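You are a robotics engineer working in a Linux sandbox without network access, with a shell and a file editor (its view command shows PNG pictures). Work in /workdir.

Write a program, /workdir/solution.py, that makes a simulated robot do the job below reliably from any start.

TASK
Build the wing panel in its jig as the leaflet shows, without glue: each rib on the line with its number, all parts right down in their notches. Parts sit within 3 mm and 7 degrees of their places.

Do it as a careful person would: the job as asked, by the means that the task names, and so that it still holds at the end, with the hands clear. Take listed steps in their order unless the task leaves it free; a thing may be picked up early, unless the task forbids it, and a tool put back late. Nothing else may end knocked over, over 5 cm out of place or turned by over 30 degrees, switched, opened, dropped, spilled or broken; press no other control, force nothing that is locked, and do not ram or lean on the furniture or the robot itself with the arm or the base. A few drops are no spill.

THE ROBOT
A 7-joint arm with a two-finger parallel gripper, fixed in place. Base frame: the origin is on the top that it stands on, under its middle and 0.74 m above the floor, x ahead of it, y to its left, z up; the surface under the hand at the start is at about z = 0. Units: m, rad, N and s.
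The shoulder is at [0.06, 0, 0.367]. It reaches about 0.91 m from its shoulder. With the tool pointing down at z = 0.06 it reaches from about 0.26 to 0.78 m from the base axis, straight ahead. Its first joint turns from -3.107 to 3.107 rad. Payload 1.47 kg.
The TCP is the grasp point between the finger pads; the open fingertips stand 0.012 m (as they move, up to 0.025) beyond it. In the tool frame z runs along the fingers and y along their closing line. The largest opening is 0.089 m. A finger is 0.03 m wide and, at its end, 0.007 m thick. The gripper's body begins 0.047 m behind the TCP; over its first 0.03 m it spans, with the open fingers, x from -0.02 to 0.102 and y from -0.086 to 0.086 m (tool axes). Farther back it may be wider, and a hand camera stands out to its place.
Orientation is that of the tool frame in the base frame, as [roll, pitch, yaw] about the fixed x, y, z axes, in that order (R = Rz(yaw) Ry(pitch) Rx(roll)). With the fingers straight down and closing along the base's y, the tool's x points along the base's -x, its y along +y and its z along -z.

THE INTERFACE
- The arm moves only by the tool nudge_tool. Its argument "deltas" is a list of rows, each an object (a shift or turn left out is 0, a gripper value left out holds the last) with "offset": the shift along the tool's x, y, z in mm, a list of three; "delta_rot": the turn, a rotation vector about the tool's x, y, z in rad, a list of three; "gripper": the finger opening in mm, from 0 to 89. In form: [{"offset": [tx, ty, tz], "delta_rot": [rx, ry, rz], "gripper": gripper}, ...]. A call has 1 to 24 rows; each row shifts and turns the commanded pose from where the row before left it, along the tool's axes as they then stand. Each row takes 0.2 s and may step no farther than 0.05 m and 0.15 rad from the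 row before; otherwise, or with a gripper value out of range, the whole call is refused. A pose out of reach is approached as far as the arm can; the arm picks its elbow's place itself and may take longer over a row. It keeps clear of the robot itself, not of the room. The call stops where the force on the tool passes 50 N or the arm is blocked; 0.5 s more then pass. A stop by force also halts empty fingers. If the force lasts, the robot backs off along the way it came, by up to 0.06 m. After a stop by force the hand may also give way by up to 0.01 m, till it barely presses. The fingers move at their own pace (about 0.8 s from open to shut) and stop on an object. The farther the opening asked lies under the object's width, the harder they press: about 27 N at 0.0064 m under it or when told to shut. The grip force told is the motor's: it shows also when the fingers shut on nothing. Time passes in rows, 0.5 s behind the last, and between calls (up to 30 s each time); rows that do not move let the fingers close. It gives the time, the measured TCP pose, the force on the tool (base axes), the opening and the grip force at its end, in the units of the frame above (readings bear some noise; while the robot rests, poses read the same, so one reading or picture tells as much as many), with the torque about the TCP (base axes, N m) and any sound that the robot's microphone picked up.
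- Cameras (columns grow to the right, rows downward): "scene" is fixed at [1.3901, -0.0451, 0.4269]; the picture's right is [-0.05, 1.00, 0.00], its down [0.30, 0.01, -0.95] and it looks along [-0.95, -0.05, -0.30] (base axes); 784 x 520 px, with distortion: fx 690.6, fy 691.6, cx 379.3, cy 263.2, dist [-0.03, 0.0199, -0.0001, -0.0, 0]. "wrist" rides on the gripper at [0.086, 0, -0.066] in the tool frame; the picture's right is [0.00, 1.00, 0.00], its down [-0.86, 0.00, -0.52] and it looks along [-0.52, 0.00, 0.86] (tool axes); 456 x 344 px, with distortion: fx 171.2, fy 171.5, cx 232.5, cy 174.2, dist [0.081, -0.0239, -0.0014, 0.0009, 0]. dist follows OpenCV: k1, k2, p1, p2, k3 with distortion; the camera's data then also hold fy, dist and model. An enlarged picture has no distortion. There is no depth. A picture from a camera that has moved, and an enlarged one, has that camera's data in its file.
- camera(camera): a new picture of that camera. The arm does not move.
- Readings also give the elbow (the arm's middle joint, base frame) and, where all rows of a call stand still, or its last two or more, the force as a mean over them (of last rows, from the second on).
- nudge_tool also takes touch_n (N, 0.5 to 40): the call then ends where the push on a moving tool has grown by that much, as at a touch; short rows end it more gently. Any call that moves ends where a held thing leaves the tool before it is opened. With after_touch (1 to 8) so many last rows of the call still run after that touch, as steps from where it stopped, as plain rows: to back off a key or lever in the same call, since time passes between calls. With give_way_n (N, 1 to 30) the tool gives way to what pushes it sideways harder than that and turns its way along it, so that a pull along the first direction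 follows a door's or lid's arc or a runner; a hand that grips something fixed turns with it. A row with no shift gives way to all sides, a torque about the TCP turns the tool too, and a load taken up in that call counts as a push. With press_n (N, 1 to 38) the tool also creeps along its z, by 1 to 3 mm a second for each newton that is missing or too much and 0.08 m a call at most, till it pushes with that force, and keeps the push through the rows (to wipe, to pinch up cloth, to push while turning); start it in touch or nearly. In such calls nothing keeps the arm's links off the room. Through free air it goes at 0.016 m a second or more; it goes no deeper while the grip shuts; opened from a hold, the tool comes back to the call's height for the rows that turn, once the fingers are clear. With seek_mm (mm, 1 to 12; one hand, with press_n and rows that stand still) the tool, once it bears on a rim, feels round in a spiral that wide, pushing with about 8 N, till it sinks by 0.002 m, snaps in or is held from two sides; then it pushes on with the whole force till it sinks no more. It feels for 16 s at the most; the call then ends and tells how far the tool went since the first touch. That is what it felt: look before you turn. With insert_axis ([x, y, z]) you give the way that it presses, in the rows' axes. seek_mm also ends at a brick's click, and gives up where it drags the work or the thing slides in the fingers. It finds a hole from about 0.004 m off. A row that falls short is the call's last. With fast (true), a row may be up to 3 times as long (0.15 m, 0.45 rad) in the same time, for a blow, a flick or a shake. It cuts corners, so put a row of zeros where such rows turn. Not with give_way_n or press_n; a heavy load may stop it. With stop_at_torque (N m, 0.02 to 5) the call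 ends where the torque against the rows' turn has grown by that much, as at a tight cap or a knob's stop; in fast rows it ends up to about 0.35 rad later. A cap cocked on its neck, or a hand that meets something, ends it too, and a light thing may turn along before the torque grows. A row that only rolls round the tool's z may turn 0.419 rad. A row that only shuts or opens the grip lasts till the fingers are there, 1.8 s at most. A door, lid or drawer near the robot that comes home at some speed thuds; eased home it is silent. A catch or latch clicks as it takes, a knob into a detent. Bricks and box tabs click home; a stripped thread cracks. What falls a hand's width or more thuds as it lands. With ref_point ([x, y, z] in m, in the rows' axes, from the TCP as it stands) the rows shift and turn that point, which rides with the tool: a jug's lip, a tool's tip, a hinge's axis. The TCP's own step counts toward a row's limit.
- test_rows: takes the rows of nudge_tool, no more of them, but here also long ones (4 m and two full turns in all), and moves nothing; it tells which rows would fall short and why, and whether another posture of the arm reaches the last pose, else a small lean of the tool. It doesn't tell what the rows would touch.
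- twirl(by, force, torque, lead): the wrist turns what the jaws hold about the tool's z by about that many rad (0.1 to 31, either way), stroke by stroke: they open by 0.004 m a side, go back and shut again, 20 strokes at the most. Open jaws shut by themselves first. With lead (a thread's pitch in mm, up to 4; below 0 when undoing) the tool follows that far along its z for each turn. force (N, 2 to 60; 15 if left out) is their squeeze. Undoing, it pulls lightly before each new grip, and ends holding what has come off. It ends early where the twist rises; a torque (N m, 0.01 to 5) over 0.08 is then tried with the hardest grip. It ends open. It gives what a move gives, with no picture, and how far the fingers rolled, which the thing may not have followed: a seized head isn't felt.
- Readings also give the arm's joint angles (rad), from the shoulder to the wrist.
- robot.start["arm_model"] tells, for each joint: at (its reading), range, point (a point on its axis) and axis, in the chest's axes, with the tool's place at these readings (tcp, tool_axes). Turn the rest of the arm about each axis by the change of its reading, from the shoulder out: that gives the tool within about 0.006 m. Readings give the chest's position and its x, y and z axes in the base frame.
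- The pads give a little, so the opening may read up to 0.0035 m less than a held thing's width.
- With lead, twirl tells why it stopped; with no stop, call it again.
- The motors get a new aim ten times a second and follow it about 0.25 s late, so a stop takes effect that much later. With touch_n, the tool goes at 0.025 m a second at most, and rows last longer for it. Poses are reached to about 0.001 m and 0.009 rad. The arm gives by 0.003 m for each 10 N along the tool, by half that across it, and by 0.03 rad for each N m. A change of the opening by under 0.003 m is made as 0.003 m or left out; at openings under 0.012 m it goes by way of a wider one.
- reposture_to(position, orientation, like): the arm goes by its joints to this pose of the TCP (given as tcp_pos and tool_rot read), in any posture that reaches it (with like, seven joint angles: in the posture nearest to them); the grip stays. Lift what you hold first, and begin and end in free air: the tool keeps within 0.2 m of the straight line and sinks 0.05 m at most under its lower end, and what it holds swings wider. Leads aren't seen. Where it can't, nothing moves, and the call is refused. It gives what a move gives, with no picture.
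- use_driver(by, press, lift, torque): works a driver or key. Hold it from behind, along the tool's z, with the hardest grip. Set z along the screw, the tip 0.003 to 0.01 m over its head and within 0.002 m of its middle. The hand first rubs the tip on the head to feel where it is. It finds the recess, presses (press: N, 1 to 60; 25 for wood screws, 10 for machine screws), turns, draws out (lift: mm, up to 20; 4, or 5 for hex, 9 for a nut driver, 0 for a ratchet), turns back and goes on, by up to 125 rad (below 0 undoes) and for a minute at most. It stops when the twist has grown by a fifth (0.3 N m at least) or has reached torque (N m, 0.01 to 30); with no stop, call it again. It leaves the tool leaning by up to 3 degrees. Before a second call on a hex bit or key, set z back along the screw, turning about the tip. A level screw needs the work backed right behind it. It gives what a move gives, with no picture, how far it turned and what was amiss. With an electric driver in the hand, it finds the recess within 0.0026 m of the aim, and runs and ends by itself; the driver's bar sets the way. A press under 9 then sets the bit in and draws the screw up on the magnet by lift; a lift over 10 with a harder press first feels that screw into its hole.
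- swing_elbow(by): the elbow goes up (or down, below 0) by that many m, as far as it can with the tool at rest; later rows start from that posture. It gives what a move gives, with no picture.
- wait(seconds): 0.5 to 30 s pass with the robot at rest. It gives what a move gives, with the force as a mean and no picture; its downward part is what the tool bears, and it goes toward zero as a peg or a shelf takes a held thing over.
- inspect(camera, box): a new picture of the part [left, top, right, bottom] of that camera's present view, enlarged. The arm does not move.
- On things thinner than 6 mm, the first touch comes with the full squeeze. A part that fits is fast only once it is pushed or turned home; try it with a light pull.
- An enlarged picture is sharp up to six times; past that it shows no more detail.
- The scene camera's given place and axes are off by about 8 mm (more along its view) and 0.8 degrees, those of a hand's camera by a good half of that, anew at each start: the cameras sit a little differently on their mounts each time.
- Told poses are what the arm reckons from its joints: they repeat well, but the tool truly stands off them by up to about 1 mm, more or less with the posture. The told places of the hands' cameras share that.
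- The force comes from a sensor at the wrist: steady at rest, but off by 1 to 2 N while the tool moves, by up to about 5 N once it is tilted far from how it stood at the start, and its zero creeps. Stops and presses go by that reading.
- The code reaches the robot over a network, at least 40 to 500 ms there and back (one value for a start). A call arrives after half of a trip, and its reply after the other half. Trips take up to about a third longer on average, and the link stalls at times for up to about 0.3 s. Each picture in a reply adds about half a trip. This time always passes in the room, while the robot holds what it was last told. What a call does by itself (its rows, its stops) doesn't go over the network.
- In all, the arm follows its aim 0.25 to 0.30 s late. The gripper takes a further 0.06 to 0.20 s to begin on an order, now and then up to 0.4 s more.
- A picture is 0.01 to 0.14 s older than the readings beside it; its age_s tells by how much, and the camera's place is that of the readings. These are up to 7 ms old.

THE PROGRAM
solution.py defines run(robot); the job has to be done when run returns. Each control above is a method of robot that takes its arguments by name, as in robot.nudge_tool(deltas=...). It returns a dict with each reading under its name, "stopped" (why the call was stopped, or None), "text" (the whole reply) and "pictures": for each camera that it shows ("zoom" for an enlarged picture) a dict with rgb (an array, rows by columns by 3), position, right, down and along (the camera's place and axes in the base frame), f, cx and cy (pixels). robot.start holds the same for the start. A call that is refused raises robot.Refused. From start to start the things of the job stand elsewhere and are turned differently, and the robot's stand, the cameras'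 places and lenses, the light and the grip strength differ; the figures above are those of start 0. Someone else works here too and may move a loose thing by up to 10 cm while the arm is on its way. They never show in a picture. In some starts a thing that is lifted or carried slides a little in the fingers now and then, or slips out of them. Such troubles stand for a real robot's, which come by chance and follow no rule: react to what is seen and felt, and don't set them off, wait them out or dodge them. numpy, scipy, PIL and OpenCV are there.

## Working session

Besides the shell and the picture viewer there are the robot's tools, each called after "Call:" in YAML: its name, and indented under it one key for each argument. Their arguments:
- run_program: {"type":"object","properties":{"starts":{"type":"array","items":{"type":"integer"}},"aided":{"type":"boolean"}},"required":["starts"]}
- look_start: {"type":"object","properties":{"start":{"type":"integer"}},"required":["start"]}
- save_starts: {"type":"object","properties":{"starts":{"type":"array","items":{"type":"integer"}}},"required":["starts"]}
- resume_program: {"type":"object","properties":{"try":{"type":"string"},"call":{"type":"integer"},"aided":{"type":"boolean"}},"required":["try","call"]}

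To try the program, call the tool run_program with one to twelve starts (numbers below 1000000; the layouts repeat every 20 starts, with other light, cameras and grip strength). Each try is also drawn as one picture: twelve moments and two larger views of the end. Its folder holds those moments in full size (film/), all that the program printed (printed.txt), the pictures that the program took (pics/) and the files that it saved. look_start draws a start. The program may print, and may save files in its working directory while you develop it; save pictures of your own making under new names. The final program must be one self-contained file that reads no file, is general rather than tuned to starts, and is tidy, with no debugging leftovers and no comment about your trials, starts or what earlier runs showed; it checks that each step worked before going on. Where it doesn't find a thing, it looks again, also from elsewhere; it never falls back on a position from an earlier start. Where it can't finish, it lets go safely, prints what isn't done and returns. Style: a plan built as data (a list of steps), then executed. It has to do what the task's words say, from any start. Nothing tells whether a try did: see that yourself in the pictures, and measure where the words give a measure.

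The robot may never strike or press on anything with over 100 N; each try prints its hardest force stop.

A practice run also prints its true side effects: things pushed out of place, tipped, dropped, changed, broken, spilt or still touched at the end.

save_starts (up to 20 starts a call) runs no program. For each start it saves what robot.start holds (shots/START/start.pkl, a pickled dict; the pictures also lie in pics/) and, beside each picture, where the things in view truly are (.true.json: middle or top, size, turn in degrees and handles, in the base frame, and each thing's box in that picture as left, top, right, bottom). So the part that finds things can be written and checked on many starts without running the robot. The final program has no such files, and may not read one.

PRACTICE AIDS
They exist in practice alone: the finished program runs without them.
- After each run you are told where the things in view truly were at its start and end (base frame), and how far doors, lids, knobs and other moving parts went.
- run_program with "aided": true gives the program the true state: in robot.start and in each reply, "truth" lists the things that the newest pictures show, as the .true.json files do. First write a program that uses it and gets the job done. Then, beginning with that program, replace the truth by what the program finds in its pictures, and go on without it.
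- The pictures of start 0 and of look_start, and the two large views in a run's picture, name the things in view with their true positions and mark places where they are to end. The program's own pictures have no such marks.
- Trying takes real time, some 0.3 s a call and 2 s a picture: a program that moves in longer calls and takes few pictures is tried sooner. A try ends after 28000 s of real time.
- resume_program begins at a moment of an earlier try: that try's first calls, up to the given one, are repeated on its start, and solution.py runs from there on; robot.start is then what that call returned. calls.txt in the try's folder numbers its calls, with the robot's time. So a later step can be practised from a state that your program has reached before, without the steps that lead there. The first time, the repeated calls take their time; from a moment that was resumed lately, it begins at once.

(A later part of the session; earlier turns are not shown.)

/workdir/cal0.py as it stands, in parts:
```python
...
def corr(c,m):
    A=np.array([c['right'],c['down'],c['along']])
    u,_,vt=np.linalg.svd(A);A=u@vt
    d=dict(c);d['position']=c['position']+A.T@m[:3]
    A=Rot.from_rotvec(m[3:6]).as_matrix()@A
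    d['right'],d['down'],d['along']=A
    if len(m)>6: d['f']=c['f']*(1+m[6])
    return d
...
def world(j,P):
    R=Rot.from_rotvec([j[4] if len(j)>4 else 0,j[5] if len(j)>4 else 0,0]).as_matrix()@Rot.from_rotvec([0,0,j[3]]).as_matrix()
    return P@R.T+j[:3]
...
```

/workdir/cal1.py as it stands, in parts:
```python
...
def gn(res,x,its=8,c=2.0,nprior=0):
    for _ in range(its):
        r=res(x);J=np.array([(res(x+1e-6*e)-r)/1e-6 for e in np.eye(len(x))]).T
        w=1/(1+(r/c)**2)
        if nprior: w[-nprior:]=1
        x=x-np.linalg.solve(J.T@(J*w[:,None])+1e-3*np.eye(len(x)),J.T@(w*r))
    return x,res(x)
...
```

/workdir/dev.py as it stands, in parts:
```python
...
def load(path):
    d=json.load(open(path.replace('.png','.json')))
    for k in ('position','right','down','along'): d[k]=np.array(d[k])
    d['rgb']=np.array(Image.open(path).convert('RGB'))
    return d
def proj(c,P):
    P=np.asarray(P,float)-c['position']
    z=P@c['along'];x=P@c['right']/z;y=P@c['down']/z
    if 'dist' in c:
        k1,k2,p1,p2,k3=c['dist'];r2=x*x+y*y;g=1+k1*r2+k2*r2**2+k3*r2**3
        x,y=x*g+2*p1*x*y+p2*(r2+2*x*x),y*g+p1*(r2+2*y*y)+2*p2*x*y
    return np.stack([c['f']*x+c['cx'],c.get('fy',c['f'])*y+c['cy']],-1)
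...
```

View /workdir/tmp/a.png

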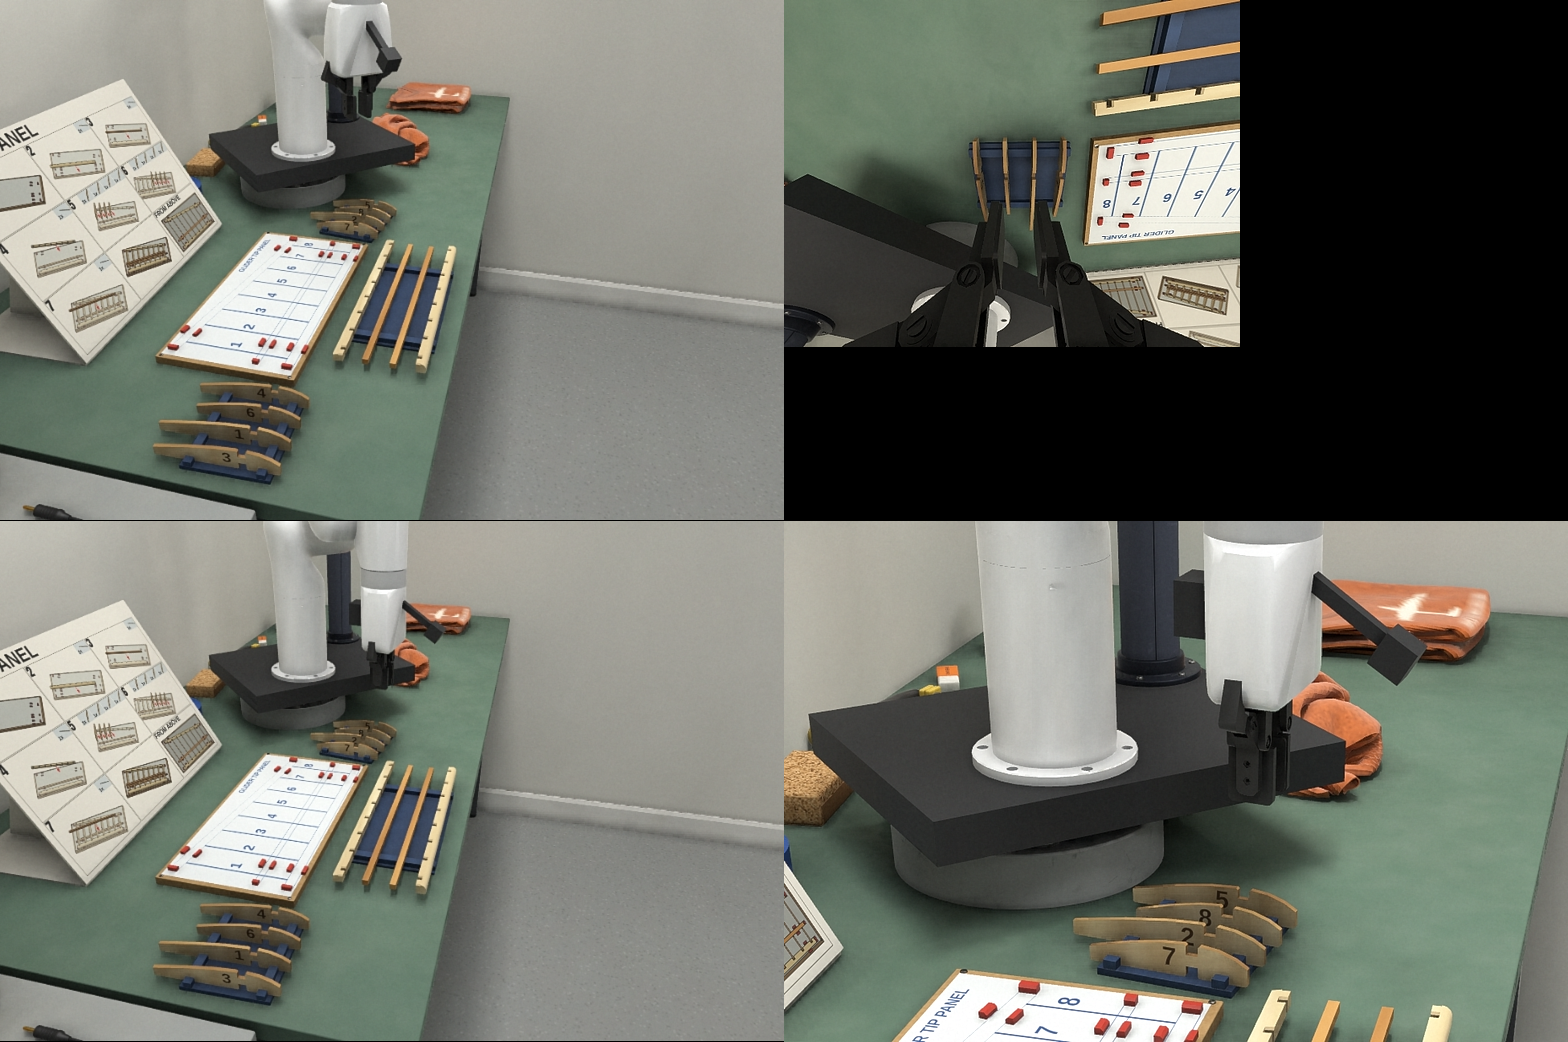

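```bash
cd /workdir; cat > t.py <<'EOF'
from cal2 import *
import pickle
from scipy.optimize import minimize
for s in range(20):
    T=json.load(open(f'shots/{s}/pics/000_scene.true.json'))['things']
    c=load(f'shots/{s}/pics/000_scene.png')
    ribs=sorted([t for t in T if t['name']=='wing rib'],key=lambda t:-t['size'][1])
    # scene camera fix from boxes
    def res(x):
        r=[]
        for t in T:
            if t['name'] not in('wing rib','spruce spar','trailing edge'): continue
            a=np.radians(t['yaw']);R=Rot.from_rotvec([0,0,a]).as_matrix()
            P=np.array([[i,j,k] for i in(-.5,.5) for j in(-.5,.5) for k in(-.5,.5)])*t['size']@R.T+t['centre']
            q=proj(corr(c,x),P);r+=list(np.r_[q.min(0),q.max(0)]-t['box'])
        return np.r_[r,x[:3]/.008]
    ms,r=gn(res,np.zeros(6),c=3);cc=corr(c,ms)
    sp=[t for t in T if t['name']=='spruce spar'];a=np.radians(sp[0]['yaw']);ctr=np.mean([t['centre'] for t in sp],0)
    r=c['rgb'].astype(float);mask=(r[...,0]>1.9*r[...,1])&(r[...,0]>60)&(r[...,2]>0.7*r[...,1])
    D=ni.distance_transform_edt(~mask)
    best=None
    for da in np.radians(np.arange(-10,10,.5)):
        U,V=np.meshgrid(np.arange(-.08,.08,.002),np.arange(.11,.22,.002))
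        o=ctr[:2]+U.reshape(-1,1)*[np.cos(a),np.sin(a)]+V.reshape(-1,1)*[-np.sin(a),np.cos(a)]
        P=world([0,0,0.012,a+da],B)[None]+np.c_[o,0*o[:,0]][:,None]
        q=proj(cc,P);sc=np.minimum(ni.map_coordinates(D,[q[...,1],q[...,0]],order=1,cval=9),5).mean(1)
        i=sc.argmin()
        if best is None or sc[i]<best[0]: best=(sc[i],o[i],a+da)
    _,J,ja=best;eu=np.array([np.cos(ja),np.sin(ja)]);ev=np.array([-eu[1],eu[0]])
    out=[]
    for k in (3,1,6,4):
        t=ribs[k-1] if len(ribs)==8 else None
        p=np.array(t['centre'][:2])-[.06,0];a=np.radians(t['yaw']);out.append((round(np.linalg.norm(p),3),round(abs(p@[np.cos(a),np.sin(a)]),3)))
    t=ribs[3];p=np.array(t['centre'][:2])-J
    near=[(k,round(np.linalg.norm(np.array(ribs[k-1]['centre'][:2])-[.06,0]),3)) for k in(7,2,8,5)]
    print(s,'jig',J.round(3),round(np.degrees(ja)),'D,d',[tuple(map(float,o)) for o in out[:2]],'gap',round(-p@eu-.011-.184,3),'v',round(p@ev,3),'dyaw',round(t['yaw']-np.degrees(ja)),min(float(n[1]) for n in near),ribs[6]['yaw'])
EOF
python3 t.py
```

```text
0 jig [ 0.431 -0.144] 136 D,d [(0.705, 0.684), (0.67, 0.65)] gap 0.031 v 0.022 dyaw -4 0.214 157.0
1 jig [ 0.434 -0.136] 135 D,d [(0.724, 0.696), (0.69, 0.663)] gap 0.042 v -0.023 dyaw -1 0.154 105.0
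2 jig [ 0.4   -0.173] 135 D,d [(0.713, 0.702), (0.678, 0.668)] gap 0.037 v -0.028 dyaw 2 0.143 128.0
3 jig [ 0.486 -0.19 ] 136 D,d [(0.759, 0.754), (0.724, 0.72)] gap 0.011 v 0.023 dyaw 4 0.266 139.0
4 jig [ 0.485 -0.193] 136 D,d [(0.753, 0.739), (0.719, 0.706)] gap 0.007 v 0.036 dyaw -2 0.235 145.0
5 jig [ 0.447 -0.16 ] 136 D,d [(0.712, 0.691), (0.677, 0.657)] gap 0.008 v -0.009 dyaw -1 0.27 111.0
6 jig [ 0.398 -0.175] 134 D,d [(0.701, 0.691), (0.665, 0.656)] gap 0.03 v -0.007 dyaw 0 0.14 133.0
7 jig [ 0.466 -0.179] 135 D,d [(0.768, 0.749), (0.734, 0.715)] gap 0.038 v -0.013 dyaw 0 0.2 106.0
8 jig [ 0.473 -0.177] 135 D,d [(0.765, 0.749), (0.73, 0.714)] gap 0.031 v -0.003 dyaw 1 0.149 131.0
9 jig [ 0.379 -0.148] 135 D,d [(0.647, 0.641), (0.612, 0.607)] gap 0.015 v 0.039 dyaw -1 0.232 113.0
10 jig [ 0.469 -0.171] 135 D,d [(0.768, 0.749), (0.734, 0.715)] gap 0.041 v -0.006 dyaw 0 0.206 132.0
11 jig [ 0.482 -0.187] 136 D,d [(0.768, 0.749), (0.734, 0.715)] gap 0.021 v -0.006 dyaw -1 0.197 127.0
12 jig [ 0.356 -0.141] 136 D,d [(0.657, 0.643), (0.623, 0.61)] gap 0.042 v -0.005 dyaw -2 0.185 110.0
13 jig [ 0.455 -0.152] 132 D,d [(0.768, 0.749), (0.734, 0.715)] gap 0.064 v -0.018 dyaw 4 0.203 109.0
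14 jig [ 0.34  -0.177] 135 D,d [(0.648, 0.645), (0.613, 0.611)] gap 0.021 v -0.016 dyaw 2 0.202 141.0
15 jig [ 0.477 -0.174] 135 D,d [(0.751, 0.751), (0.717, 0.717)] gap 0.03 v 0.078 dyaw 6 0.184 102.0
16 jig [ 0.382 -0.178] 135 D,d [(0.708, 0.705), (0.675, 0.671)] gap 0.044 v -0.033 dyaw 6 0.224 143.0
17 jig [ 0.487 -0.187] 135 D,d [(0.768, 0.749), (0.734, 0.715)] gap 0.017 v -0.005 dyaw 0 0.151 136.0
18 jig [ 0.472 -0.178] 134 D,d [(0.764, 0.737), (0.729, 0.703)] gap 0.033 v -0.008 dyaw -2 0.148 115.0
19 jig [ 0.424 -0.144] 136 D,d [(0.72, 0.706), (0.685, 0.671)] gap 0.041 v -0.019 dyaw 2 0.288 125.0
```

```bash
cd /workdir; cat > t.py <<'EOF'
from dev import *
def tri(obs):
    A=np.zeros((3,3));b=np.zeros(3)
    for c,q in obs:
        d=c['along']+(q[0]-c['cx'])/c['f']*c['right']+(q[1]-c['cy'])/c['f']*c['down'];d/=np.linalg.norm(d)
        M=np.eye(3)-np.outer(d,d);A+=M;b+=M@c['position']
    return np.linalg.solve(A,b).round(3)
fs=sorted(glob.glob('runs/007_start2/pics/*.png'));print(fs)
z=load(fs[-1]);w=load(fs[-3]);s0=load('shots/0/pics/000_scene.png')
print('left front top',tri([(z,(935-784,822-521)),(s0,(365,226))]),'bottom',tri([(z,(938-784,865-521)),(s0,(365,247))]))
print('right front top',tri([(z,(1345-784,742-521)),(s0,(548,233))]),tri([(z,(1345-784,742-521)),(w,(807-784,175))]),'bottom',tri([(z,(1343-784,780-521)),(s0,(548,253))]))
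EOF
python3 t.py
```

```text
['runs/007_start2/pics/000_scene.png', 'runs/007_start2/pics/000_wrist.png', 'runs/007_start2/pics/048_zoom.png', 'runs/007_start2/pics/050_scene.png', 'runs/007_start2/pics/052_zoom.png', 'runs/007_start2/pics/053_scene.png', 'runs/007_start2/pics/054_zoom.png']
left front top [ 0.101 -0.136  0.095] bottom [ 0.094 -0.136  0.055]
right front top [0.103 0.214 0.091] [0.19  0.172 0.125] bottom [0.093 0.22  0.051]
```

```bash
cd /workdir; ls; cat lib0.py; echo ------; cat dev.py; echo ------; cat cal0.py; echo -----; cat cal1.py; echo -----; cat cal2.py; cat mont.py
```

```text
body.py
cal0.py
cal1.py
cal2.py
dev.py
lib0.py
mont.py
pics
runs
shots
solution.py
start0
t.py
tmp
import numpy as np, json, pickle
from scipy.spatial.transform import Rotation as Rot
from PIL import Image

def Rdown(yaw, tilt=0.0):
    """tool x points along heading yaw"""
    c,s=np.cos(yaw),np.sin(yaw)
    R=np.array([[c,s,0],[s,-c,0],[0,0,-1.]])
    return R@Rot.from_rotvec([0,tilt,0]).as_matrix()

class Arm:
    def __init__(s,robot):
        s.r=robot; s.last=robot.start
        s.p=np.array(s.last['tcp_pos']); s.R=Rot.from_euler('xyz',s.last['tool_rot']).as_matrix()
    def go(s,p,R=None,grip=None,step=0.04,rstep=0.14,**kw):
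        R=s.R if R is None else R
        p=np.array(p,float)
        rv=Rot.from_matrix(s.R.T@R).as_rotvec()
        n=max(1,int(np.ceil(max(np.linalg.norm(p-s.p)/step,np.linalg.norm(rv)/rstep))))
        rows=[];Rc=s.R
        for i in range(n):
            row={'offset':list(Rc.T@(p-s.p)/n*1000),'delta_rot':list(rv/n)}
            if grip is not None: row['gripper']=grip
            rows.append(row); Rc=Rc@Rot.from_rotvec(rv/n).as_matrix()
        for i in range(0,n,24):
            s.last=s.r.nudge_tool(deltas=rows[i:i+24],**kw)
        s.p=p;s.R=R
        return s.last
------
import numpy as np, json, cv2, glob, os
from PIL import Image, ImageDraw
def load(path):
    d=json.load(open(path.replace('.png','.json')))
    for k in ('position','right','down','along'): d[k]=np.array(d[k])
    d['rgb']=np.array(Image.open(path).convert('RGB'))
    return d
def proj(c,P):
    P=np.asarray(P,float)-c['position']
    z=P@c['along'];x=P@c['right']/z;y=P@c['down']/z
    if 'dist' in c:
        k1,k2,p1,p2,k3=c['dist'];r2=x*x+y*y;g=1+k1*r2+k2*r2**2+k3*r2**3
        x,y=x*g+2*p1*x*y+p2*(r2+2*x*x),y*g+p1*(r2+2*y*y)+2*p2*x*y
    return np.stack([c['f']*x+c['cx'],c.get('fy',c['f'])*y+c['cy']],-1)
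def ortho(cs,o,eu,ev,ur,vr,res):
    U,V=np.meshgrid(np.arange(ur[0],ur[1],res),np.arange(vr[1],vr[0],-res))
    P=np.array(o)+U[...,None]*np.array(eu)+V[...,None]*np.array(ev)
    out=np.zeros(U.shape+(3,),np.uint8)
    for c in cs:
        q=proj(c,P).astype(np.float32);h,w=c['rgb'].shape[:2]
        m=(q[...,0]>=0)&(q[...,0]<=w-1)&(q[...,1]>=0)&(q[...,1]<=h-1)
        im=cv2.remap(c['rgb'],q[...,0],q[...,1],cv2.INTER_LINEAR)
        out[m]=im[m]
    return out
def gridded(im,ur,vr,res,step=0.01):
    I=Image.fromarray(im);d=ImageDraw.Draw(I,'RGBA')
    for u in np.arange(np.ceil(ur[0]/step),ur[1]/step):
        x=(u*step-ur[0])/res; d.line([(x,0),(x,I.height)],fill=(0,255,255,70)); d.text((x+1,0),'%g'%round(u*step*1000),fill=(255,0,255))
    for v in np.arange(np.ceil(vr[0]/step),vr[1]/step):
        y=(vr[1]-v*step)/res; d.line([(0,y),(I.width,y)],fill=(0,255,255,70)); d.text((0,y),'%g'%round(v*step*1000),fill=(255,0,255))
    return I
------
from dev import *
from scipy.optimize import least_squares
from scipy.spatial.transform import Rotation as Rot
from scipy import ndimage as ni
def corr(c,m):
    A=np.array([c['right'],c['down'],c['along']])
    u,_,vt=np.linalg.svd(A);A=u@vt
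    d=dict(c);d['position']=c['position']+A.T@m[:3]
    A=Rot.from_rotvec(m[3:6]).as_matrix()@A
    d['right'],d['down'],d['along']=A
    if len(m)>6: d['f']=c['f']*(1+m[6])
    return d
def lines(g):
    # g: pitch, le_rear, le_front, spar_half, te0, slope, tew
    L=[]
    for i in range(8):
        u=(i-3.5)*g[0]; L.append(((u,-0.033),(u,g[4]-g[5]*u-0.003),0.002))
    for v in (g[1],g[2],-g[3],g[3]): L.append(((-.115,v),(.115,v),0.0005))
    for o in (0,g[6]): L.append(((-.115,g[4]+o+.115*g[5]),(.115,g[4]+o-.115*g[5]),0.0005))
    return L
def pts(g):
    P=[];D=[];W=[]
    for a,b,w in lines(g):
        a=np.array(a+(0,));b=np.array(b+(0,))
        t=np.linspace(0,1,30)[:,None]
        P.append(a+(b-a)*t);D.append(np.tile((b-a)/np.linalg.norm(b-a),(30,1)));W+= [w]*30
    return np.vstack(P),np.vstack(D),np.array(W)
def world(j,P):
    R=Rot.from_rotvec([j[4] if len(j)>4 else 0,j[5] if len(j)>4 else 0,0]).as_matrix()@Rot.from_rotvec([0,0,j[3]]).as_matrix()
    return P@R.T+j[:3]
def measure(c,j,g,rng):
    P,D,W=pts(g)
    q=proj(c,world(j,P));t=proj(c,world(j,P+D*1e-3))-q;t/=np.linalg.norm(t,axis=1)[:,None]
    n=np.stack([-t[:,1],t[:,0]],1)
    sc=c['f']/((world(j,P)-c['position'])@c['along'])
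    R=c['rgb'][...,0].astype(np.float32);h,w=R.shape
    out=[]
    for i in range(len(P)):
        if sc[i]<=0: continue
        r=int(rng*sc[i])+2;hw=W[i]*sc[i]/2+1.5;k=int(hw+2)
        s=np.arange(-r-k,r+k+1);xy=q[i]+s[:,None]*n[i]
        if xy.min()<1 or xy[:,0].max()>w-2 or xy[:,1].max()>h-2: continue
        p=np.mean([ni.map_coordinates(R,(xy+o*t[i])[:,::-1].T,order=1) for o in(-1,0,1)],0)
        ps=ni.gaussian_filter1d(p,max(0.5,hw/3))
        side=np.minimum(p[:-2*k],p[2*k:]);resp=(side-ps[k:-k])/np.maximum(side,60)
        b=resp.argmax()
        if resp[b]<(0.3 if W[i]>.001 else 0.06) or abs(p[b]-p[b+2*k])>0.1*side[b]: continue
        d=np.clip(side[b]-p[b:b+2*k+1],0,None);d=np.clip(d-0.2*d.max(),0,None)
        o=(d*s[b:b+2*k+1]).sum()/d.sum()
        out.append((i,*(q[i]+o*n[i]),*n[i],sc[i]))
    return np.array(out).reshape(-1,6)
if __name__=='__main__':
    fs=sorted(glob.glob('runs/005_start0/pics/0*_zoom.png'))[:22]+sorted(glob.glob('runs/004_start0/pics/0*_zoom.png'))[10:18]
    cs=[load(f) for f in fs]
    g=np.array([0.042,-0.036,-0.049,0.004,0.0885,1/7,0.013])
    a=np.radians(135);o=np.array([0.445,-0.175])+0.0155*np.array([np.cos(a),np.sin(a)])-0.0297*np.array([-np.sin(a),np.cos(a)])
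    j=np.array([o[0],o[1],0.012,np.radians(135.37),0,0]);m=np.array([0,0,-0.0087,0,0,0,0])
    # coarse by red blobs
    B=np.array([(s*0.126,v,0.004) for s in(-1,1) for v in(-0.0525,-0.0325,-0.0075,0.0075)]+[(s*0.166,v,0.004) for s in(-1,1) for v in(-0.0425,0)])
    for it in range(4):
        obs=[]
        for c in cs:
            r=c['rgb'].astype(float);mask=(r[...,0]>1.7*r[...,1])&(r[...,0]>60)&(r[...,2]>0.6*r[...,1])
            n,lab,st,cen=cv2.connectedComponentsWithStats(mask.astype(np.uint8))
            cc=corr(c,m);q=proj(cc,world(j,B));sc=cc['f']/((world(j,B)-cc['position'])@cc['along'])
            o=[]
            for k in range(1,n):
                if st[k,4]<20 or st[k,0]==0 or st[k,1]==0 or st[k,0]+st[k,2]>=456 or st[k,1]+st[k,3]>=346: continue
                d=np.linalg.norm(q-cen[k],axis=1)/np.abs(sc);i=d.argmin()
                if d[i]<0.012: o.append((i,*cen[k],sc[i]))
            obs.append(np.array(o).reshape(-1,4))
        def res(x):
            return np.concatenate([((proj(corr(c,x[:6]),world(x[6:],B[o[:,0].astype(int)]))-o[:,1:3])/o[:,3:]).ravel() for c,o in zip(cs,obs)])*1000
        s=least_squares(res,np.r_[m[:6],j[:4]],loss='soft_l1',x_scale=1e-3);m[:6]=s.x[:6];j[:4]=s.x[6:]
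        print(len(s.fun),np.std(s.fun),np.round(m*1000,2),j)
    for rng in (0.003,0.002,0.001):
        obs=[measure(corr(c,m),j,g,rng) for c in cs]
        def res(x):
            P=world(x[7:13],pts(x[13:20])[0]);e=x[20:].reshape(-1,6)
            return np.concatenate([((proj(corr(corr(c,ee),x[:7]),P[o[:,0].astype(int)])-o[:,1:3])*o[:,3:5]).sum(1)/o[:,5]*1000/0.1 for c,o,ee in zip(cs,obs,e)]+[(e/np.array([.3,.3,.3,1,1,1])*1000).ravel(),[(x[13]-0.042)*1e6]])
        s=least_squares(res,np.r_[m,j,g,np.zeros(6*len(cs))],loss='soft_l1',x_scale=1e-3,max_nfev=12);m=s.x[:7];j=s.x[7:13];g=s.x[13:20]
        print(len(s.fun),np.median(abs(s.fun))*.1,np.round(m*1000,2),j,np.round(g*1000,2))
    print(np.round(s.x[20:].reshape(-1,6)*1000,2))
    np.savez('tmp/cal0.npz',m=m,j=j,g=g)
-----
from cal0 import *
def gn(res,x,its=8,c=2.0,nprior=0):
    for _ in range(its):
        r=res(x);J=np.array([(res(x+1e-6*e)-r)/1e-6 for e in np.eye(len(x))]).T
        w=1/(1+(r/c)**2)
        if nprior: w[-nprior:]=1
        x=x-np.linalg.solve(J.T@(J*w[:,None])+1e-3*np.eye(len(x)),J.T@(w*r))
    return x,res(x)
if __name__=='__main__':
    d=np.load('tmp/cal0.npz');m,j,g=d['m'],d['j'],d['g']
    fs=sorted(glob.glob('runs/005_start0/pics/0*_zoom.png'))[:22]+sorted(glob.glob('runs/004_start0/pics/0*_zoom.png'))[10:18]
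    cs=[load(f) for f in fs]
    grp=[i//2 for i in range(22)]+[11]*8
    E=np.zeros((12,6))
    for rng in (0.003,0.002,0.001):
        obs=[measure(corr(corr(c,E[k]),m),j,g,rng) for c,k in zip(cs,grp)]
        def res(x):
            P=world(x[7:13],pts(x[13:20])[0]);e=x[20:].reshape(-1,6)
            return np.concatenate([((proj(corr(corr(c,e[k]),x[:7]),P[o[:,0].astype(int)])-o[:,1:3])*o[:,3:5]).sum(1)/0.3 for c,o,k in zip(cs,obs,grp)]+[(e/np.array([.3,.3,.3,1,1,1])*1000).ravel(),[(x[13]-0.042)*1e7]])
        x,r=gn(res,np.r_[m,j,g,E.ravel()],5,nprior=73);m=x[:7];j=x[7:13];g=x[13:20];E=x[20:].reshape(-1,6)
        print(len(r),np.median(abs(r))*.3,np.round(m*1000,2),np.round(j,5),np.round(g*1000,2))
    print(np.round(E*1000,2))
    k=0
    for o in obs: print(len(o),np.round(np.median(abs(r[k:k+len(o)]))*.3,2),end='; ');k+=len(o)
    np.savez('tmp/cal1.npz',m=m,j=j,g=g,E=E)
-----
from cal1 import *
B=np.array([(s*0.126,v,0.004) for s in(-1,1) for v in(-0.0525,-0.0325,-0.0075,0.0075)]+[(s*0.166,v,0.004) for s in(-1,1) for v in(-0.0425,0)])
if __name__=='__main__':
    d=np.load('tmp/cal1.npz');m,j,g=d['m']*0,d['j'],d['g'];j[2]=0.012;j[4:]=0;j[:2]=0.454,-0.146;m[2]=-.006
    fs=sorted(glob.glob('runs/006_start0/pics/0*_zoom.png'))[:14]
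    cs=[load(f) for f in fs]
    for it in range(4):
        obs=[]
        for c in cs:
            r=c['rgb'].astype(float);mask=(r[...,0]>1.7*r[...,1])&(r[...,0]>60)&(r[...,2]>0.6*r[...,1])
            n,lab,st,cen=cv2.connectedComponentsWithStats(mask.astype(np.uint8))
            cc=corr(c,m);q=proj(cc,world(j,B));sc=cc['f']/((world(j,B)-cc['position'])@cc['along'])
            o=[]
            for k in range(1,n):
                if st[k,4]<5 or st[k,0]==0 or st[k,1]==0 or st[k,0]+st[k,2]>=456 or st[k,1]+st[k,3]>=346: continue
                d=np.linalg.norm(q-cen[k],axis=1)/np.abs(sc);i=d.argmin()
                if d[i]<0.012: o.append((i,*cen[k],sc[i]))
            obs.append(np.array(o).reshape(-1,4))
        def res(x):
            return np.concatenate([((proj(corr(c,x[:6]),world(x[6:],B[o[:,0].astype(int)]))-o[:,1:3])/o[:,3:]).ravel() for c,o in zip(cs,obs)])*1000
        x,r=gn(res,np.r_[m[:6],j[:4]],c=2);m[:6]=x[:6];j[:4]=x[6:]
        print(len(r),np.median(abs(r)),np.round(m*1000,2),j)
    fs+=sorted(glob.glob('runs/005_start0/pics/0*_zoom.png'))[:22]
    cs=[load(f) for f in fs]
    grp=[i//2 for i in range(len(cs))]
    E=np.zeros((len(cs)//2,6))
    for rng in (0.003,0.002,0.001):
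        obs=[measure(corr(corr(c,E[k]),m),j,g,rng) for c,k in zip(cs,grp)]
        def res(x):
            P=world(x[7:13],pts(x[13:20])[0]);e=x[20:].reshape(-1,6)
            return np.concatenate([((proj(corr(corr(c,e[k]),x[:7]),P[o[:,0].astype(int)])-o[:,1:3])*o[:,3:5]).sum(1)/0.3 for c,o,k in zip(cs,obs,grp)]+[(e/np.array([.3,.3,.3,1,1,1])*1000).ravel(),[(x[13]-0.042)*1e7]])
        x,r=gn(res,np.r_[m,j,g,E.ravel()],5,nprior=E.size+1);m=x[:7];j=x[7:13];g=x[13:20];E=x[20:].reshape(-1,6)
        print(len(r),np.median(abs(r))*.3,np.round(m*1000,2),np.round(j,5),np.round(g*1000,2))
    print(np.round(E*1000,2))
    k=0
    for o in obs: print(len(o),np.round(np.median(abs(r[k:k+len(o)]))*.3,2),end='; ');k+=len(o)
    np.savez('tmp/cal2.npz',m=m,j=j,g=g,E=E)
import sys
from PIL import Image
def mont(files,out,cols=2,scale=1.0):
    ims=[Image.open(f).convert('RGB') for f in files]
    if scale!=1: ims=[i.resize((int(i.width*scale),int(i.height*scale)),Image.LANCZOS) for i in ims]
    w=max(i.width for i in ims);h=max(i.height for i in ims)
    M=Image.new('RGB',(w*cols,h*((len(ims)+cols-1)//cols)))
    for k,i in enumerate(ims): M.paste(i,((k%cols)*w,(k//cols)*h))
    M.save(out)
if __name__=='__main__':
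    mont(sys.argv[4:],sys.argv[1],int(sys.argv[2]),float(sys.argv[3]))
```

View /workdir/start0/pics/000_scene.png

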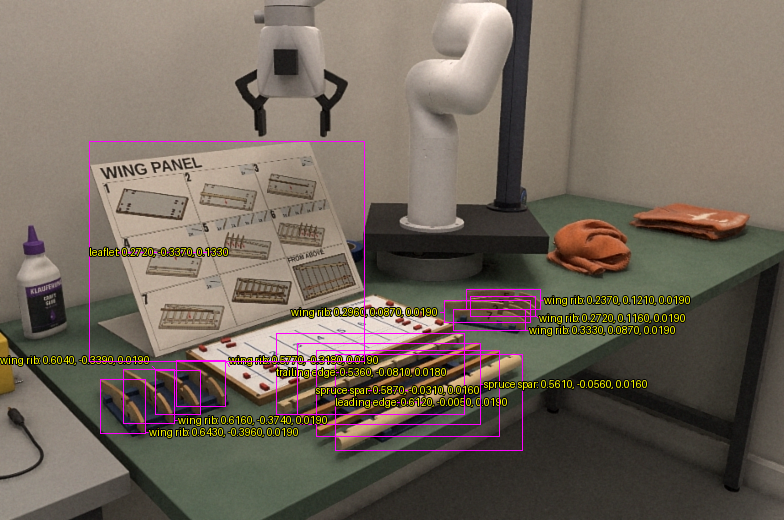

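```bash
cd /workdir; ls shots/0 shots/0/pics; python3 - <<'E'
import json,glob
for f in glob.glob('shots/0/pics/*scene*.true.json')+glob.glob('shots/0/*scene*.true.json'):
    d=json.load(open(f))
    for t in (d if isinstance(d,list) else d.get('things',d)): print(t)
E
ls runs/006_start0 runs/006_start0/pics | head -80; cat body.py
```

```text
shots/0:
pics
start.pkl

shots/0/pics:
000_scene.json
000_scene.png
000_scene.true.json
000_wrist.json
000_wrist.png
000_wrist.true.json
{'name': 'leading edge', 'centre': [0.612, -0.005, 0.019], 'size': [0.322, 0.013, 0.014], 'yaw': 135.0, 'tilt': 0, 'foot_top_z': [0.012, 0.026], 'box': [335, 354, 522, 450]}
{'name': 'trailing edge', 'centre': [0.536, -0.081, 0.018], 'size': [0.327, 0.013, 0.011], 'yaw': 135.0, 'tilt': 0, 'foot_top_z': [0.012, 0.023], 'box': [276, 333, 464, 414]}
{'name': 'spruce spar', 'centre': [0.587, -0.031, 0.016], 'size': [0.322, 0.008, 0.008], 'yaw': 135.0, 'tilt': 0, 'foot_top_z': [0.012, 0.02], 'box': [316, 350, 499, 436]}
{'name': 'spruce spar', 'centre': [0.561, -0.056, 0.016], 'size': [0.322, 0.008, 0.008], 'yaw': 135.0, 'tilt': 0, 'foot_top_z': [0.012, 0.02], 'box': [297, 343, 480, 424]}
{'name': 'wing rib', 'centre': [0.616, -0.374, 0.019], 'size': [0.004, 0.155, 0.025], 'yaw': 132.0, 'tilt': 0, 'foot_top_z': [0.006, 0.031], 'box': [123, 369, 174, 423]}
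{'name': 'wing rib', 'centre': [0.296, 0.087, 0.019], 'size': [0.004, 0.149, 0.025], 'yaw': 157.0, 'tilt': 0, 'foot_top_z': [0.006, 0.031], 'box': [444, 300, 530, 322]}
{'name': 'wing rib', 'centre': [0.643, -0.396, 0.019], 'size': [0.004, 0.143, 0.025], 'yaw': 132.0, 'tilt': 0, 'foot_top_z': [0.006, 0.031], 'box': [100, 379, 145, 433]}
{'name': 'wing rib', 'centre': [0.577, -0.318, 0.019], 'size': [0.004, 0.137, 0.025], 'yaw': 132.0, 'tilt': 0, 'foot_top_z': [0.006, 0.031], 'box': [176, 360, 225, 406]}
{'name': 'wing rib', 'centre': [0.237, 0.121, 0.019], 'size': [0.004, 0.131, 0.025], 'yaw': 157.0, 'tilt': 0, 'foot_top_z': [0.006, 0.031], 'box': [466, 289, 540, 309]}
{'name': 'wing rib', 'centre': [0.604, -0.339, 0.019], 'size': [0.004, 0.125, 0.025], 'yaw': 132.0, 'tilt': 0, 'foot_top_z': [0.006, 0.031], 'box': [155, 370, 200, 414]}
{'name': 'wing rib', 'centre': [0.333, 0.087, 0.019], 'size': [0.004, 0.12, 0.025], 'yaw': 157.0, 'tilt': 0, 'foot_top_z': [0.006, 0.031], 'box': [453, 309, 525, 330]}
{'name': 'wing rib', 'centre': [0.272, 0.116, 0.019], 'size': [0.004, 0.114, 0.025], 'yaw': 157.0, 'tilt': 0, 'foot_top_z': [0.006, 0.031], 'box': [470, 296, 535, 316]}
{'name': 'leaflet', 'centre': [0.272, -0.337, 0.133], 'size': [0.42, 0.193, 0.265], 'yaw': 138.0, 'tilt': 0, 'foot_top_z': [0.0, 0.265], 'box': [89, 141, 364, 361]}
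runs/006_start0:
calls.txt
film
film.png
pics
printed.txt
solution.py

runs/006_start0/pics:
000_scene.json
000_scene.png
000_wrist.json
000_wrist.png
006_zoom.json
006_zoom.png
007_zoom.json
007_zoom.png
010_zoom.json
010_zoom.png
011_zoom.json
011_zoom.png
013_zoom.json
013_zoom.png
014_zoom.json
014_zoom.png
017_zoom.json
017_zoom.png
018_zoom.json
018_zoom.png
020_zoom.json
020_zoom.png
021_zoom.json
021_zoom.png
024_zoom.json
024_zoom.png
025_zoom.json
025_zoom.png
027_zoom.json
027_zoom.png
028_zoom.json
028_zoom.png
033_zoom.json
033_zoom.png
034_zoom.json
034_zoom.png
035_zoom.json
035_zoom.png
036_zoom.json
036_zoom.png
041_zoom.json
041_zoom.png
042_zoom.json
042_zoom.png
043_zoom.json
043_zoom.png
044_zoom.json
044_zoom.png
049_zoom.json
049_zoom.png
050_zoom.json
050_zoom.png
051_zoom.json
051_zoom.png
056_zoom.json
056_zoom.png
057_zoom.json
057_zoom.png
058_zoom.json
058_zoom.png
064_zoom.json
064_zoom.png
065_zoom.json
065_zoom.png
066_zoom.json
066_zoom.png
071_zoom.json
071_zoom.png
072_zoom.json
072_zoom.png
073_zoom.json
def test(robot,a,way):
    rows=[];p,R=a.p,a.R
    for q,S in way:
        q=np.array(q)
        rows.append({'offset':list(R.T@(q-p)*1000),'delta_rot':list(Rot.from_matrix(R.T@S).as_rotvec())});p,R=q,S
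    return robot.test_rows(deltas=rows)
def run(robot):
    a=Arm(robot)
    a.go(a.p+[0,0,.08])
    a.go([0.45,-0.12,0.3])
    a.go([0.45,-0.12,0.3],Rdown(np.radians(270)))
    r=a.go([0.45,-0.12,0.25],Rdown(np.radians(360+20)),grip=20)
    print(r['text'])
    first=True
    for xy,yaw in (((0.187,0.066),38),((0.202,0.094),15),((0.212,0.026),15),((0.222,-0.03),25),((0.237,0.121),67),((0.694,-0.418),50),((0.71,-0.41),45),((0.72,-0.44),45),((0.667,-0.06),-44),((0.667,-0.06),136),((0.3,-0.2),136),((0.3,-0.2),-44),((0.33,-0.1),45)):
        for tilt in (0,-0.3,0.3):
            R=Rdown(np.radians(yaw),tilt)
            r=test(robot,a,[([*xy,0.12],R),([*xy,0.04],R)])
            if first: print(r);first=False
            print(xy,yaw,tilt,r['text'].replace('\n',' | '))
    r=a.go([0.28,0.0,0.25],Rdown(np.radians(0)));print(r['text'])
    robot.inspect(camera='wrist',box=[0,0,456,344])
    robot.camera(camera='scene')
    r=a.go([0.26,0.06,0.15],Rdown(np.radians(38)));print(r['text'])
    robot.inspect(camera='wrist',box=[0,0,456,344])
    robot.camera(camera='scene')
    robot.inspect(camera='scene',box=[200,60,500,260])
```

```bash
cd /workdir; python3 mont.py tmp/a.png 3 1 runs/006_start0/pics/0{06,07,10,11,13,14,17,18,20}_zoom.png; ls runs/006_start0/pics/*png | tail -22; python3 mont.py tmp/b.png 3 1 runs/006_start0/pics/0{33,34,41,42,78,79,80,87,88}_zoom.png
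```

```text
runs/006_start0/pics/056_zoom.png
runs/006_start0/pics/057_zoom.png
runs/006_start0/pics/058_zoom.png
runs/006_start0/pics/064_zoom.png
runs/006_start0/pics/065_zoom.png
runs/006_start0/pics/066_zoom.png
runs/006_start0/pics/071_zoom.png
runs/006_start0/pics/072_zoom.png
runs/006_start0/pics/073_zoom.png
runs/006_start0/pics/078_zoom.png
runs/006_start0/pics/079_zoom.png
runs/006_start0/pics/080_zoom.png
runs/006_start0/pics/081_zoom.png
runs/006_start0/pics/086_zoom.png
runs/006_start0/pics/087_zoom.png
runs/006_start0/pics/088_zoom.png
runs/006_start0/pics/089_zoom.png
runs/006_start0/pics/093_zoom.png
runs/006_start0/pics/095_zoom.png
runs/006_start0/pics/096_zoom.png
runs/006_start0/pics/097_zoom.png
runs/006_start0/pics/101_zoom.png
```

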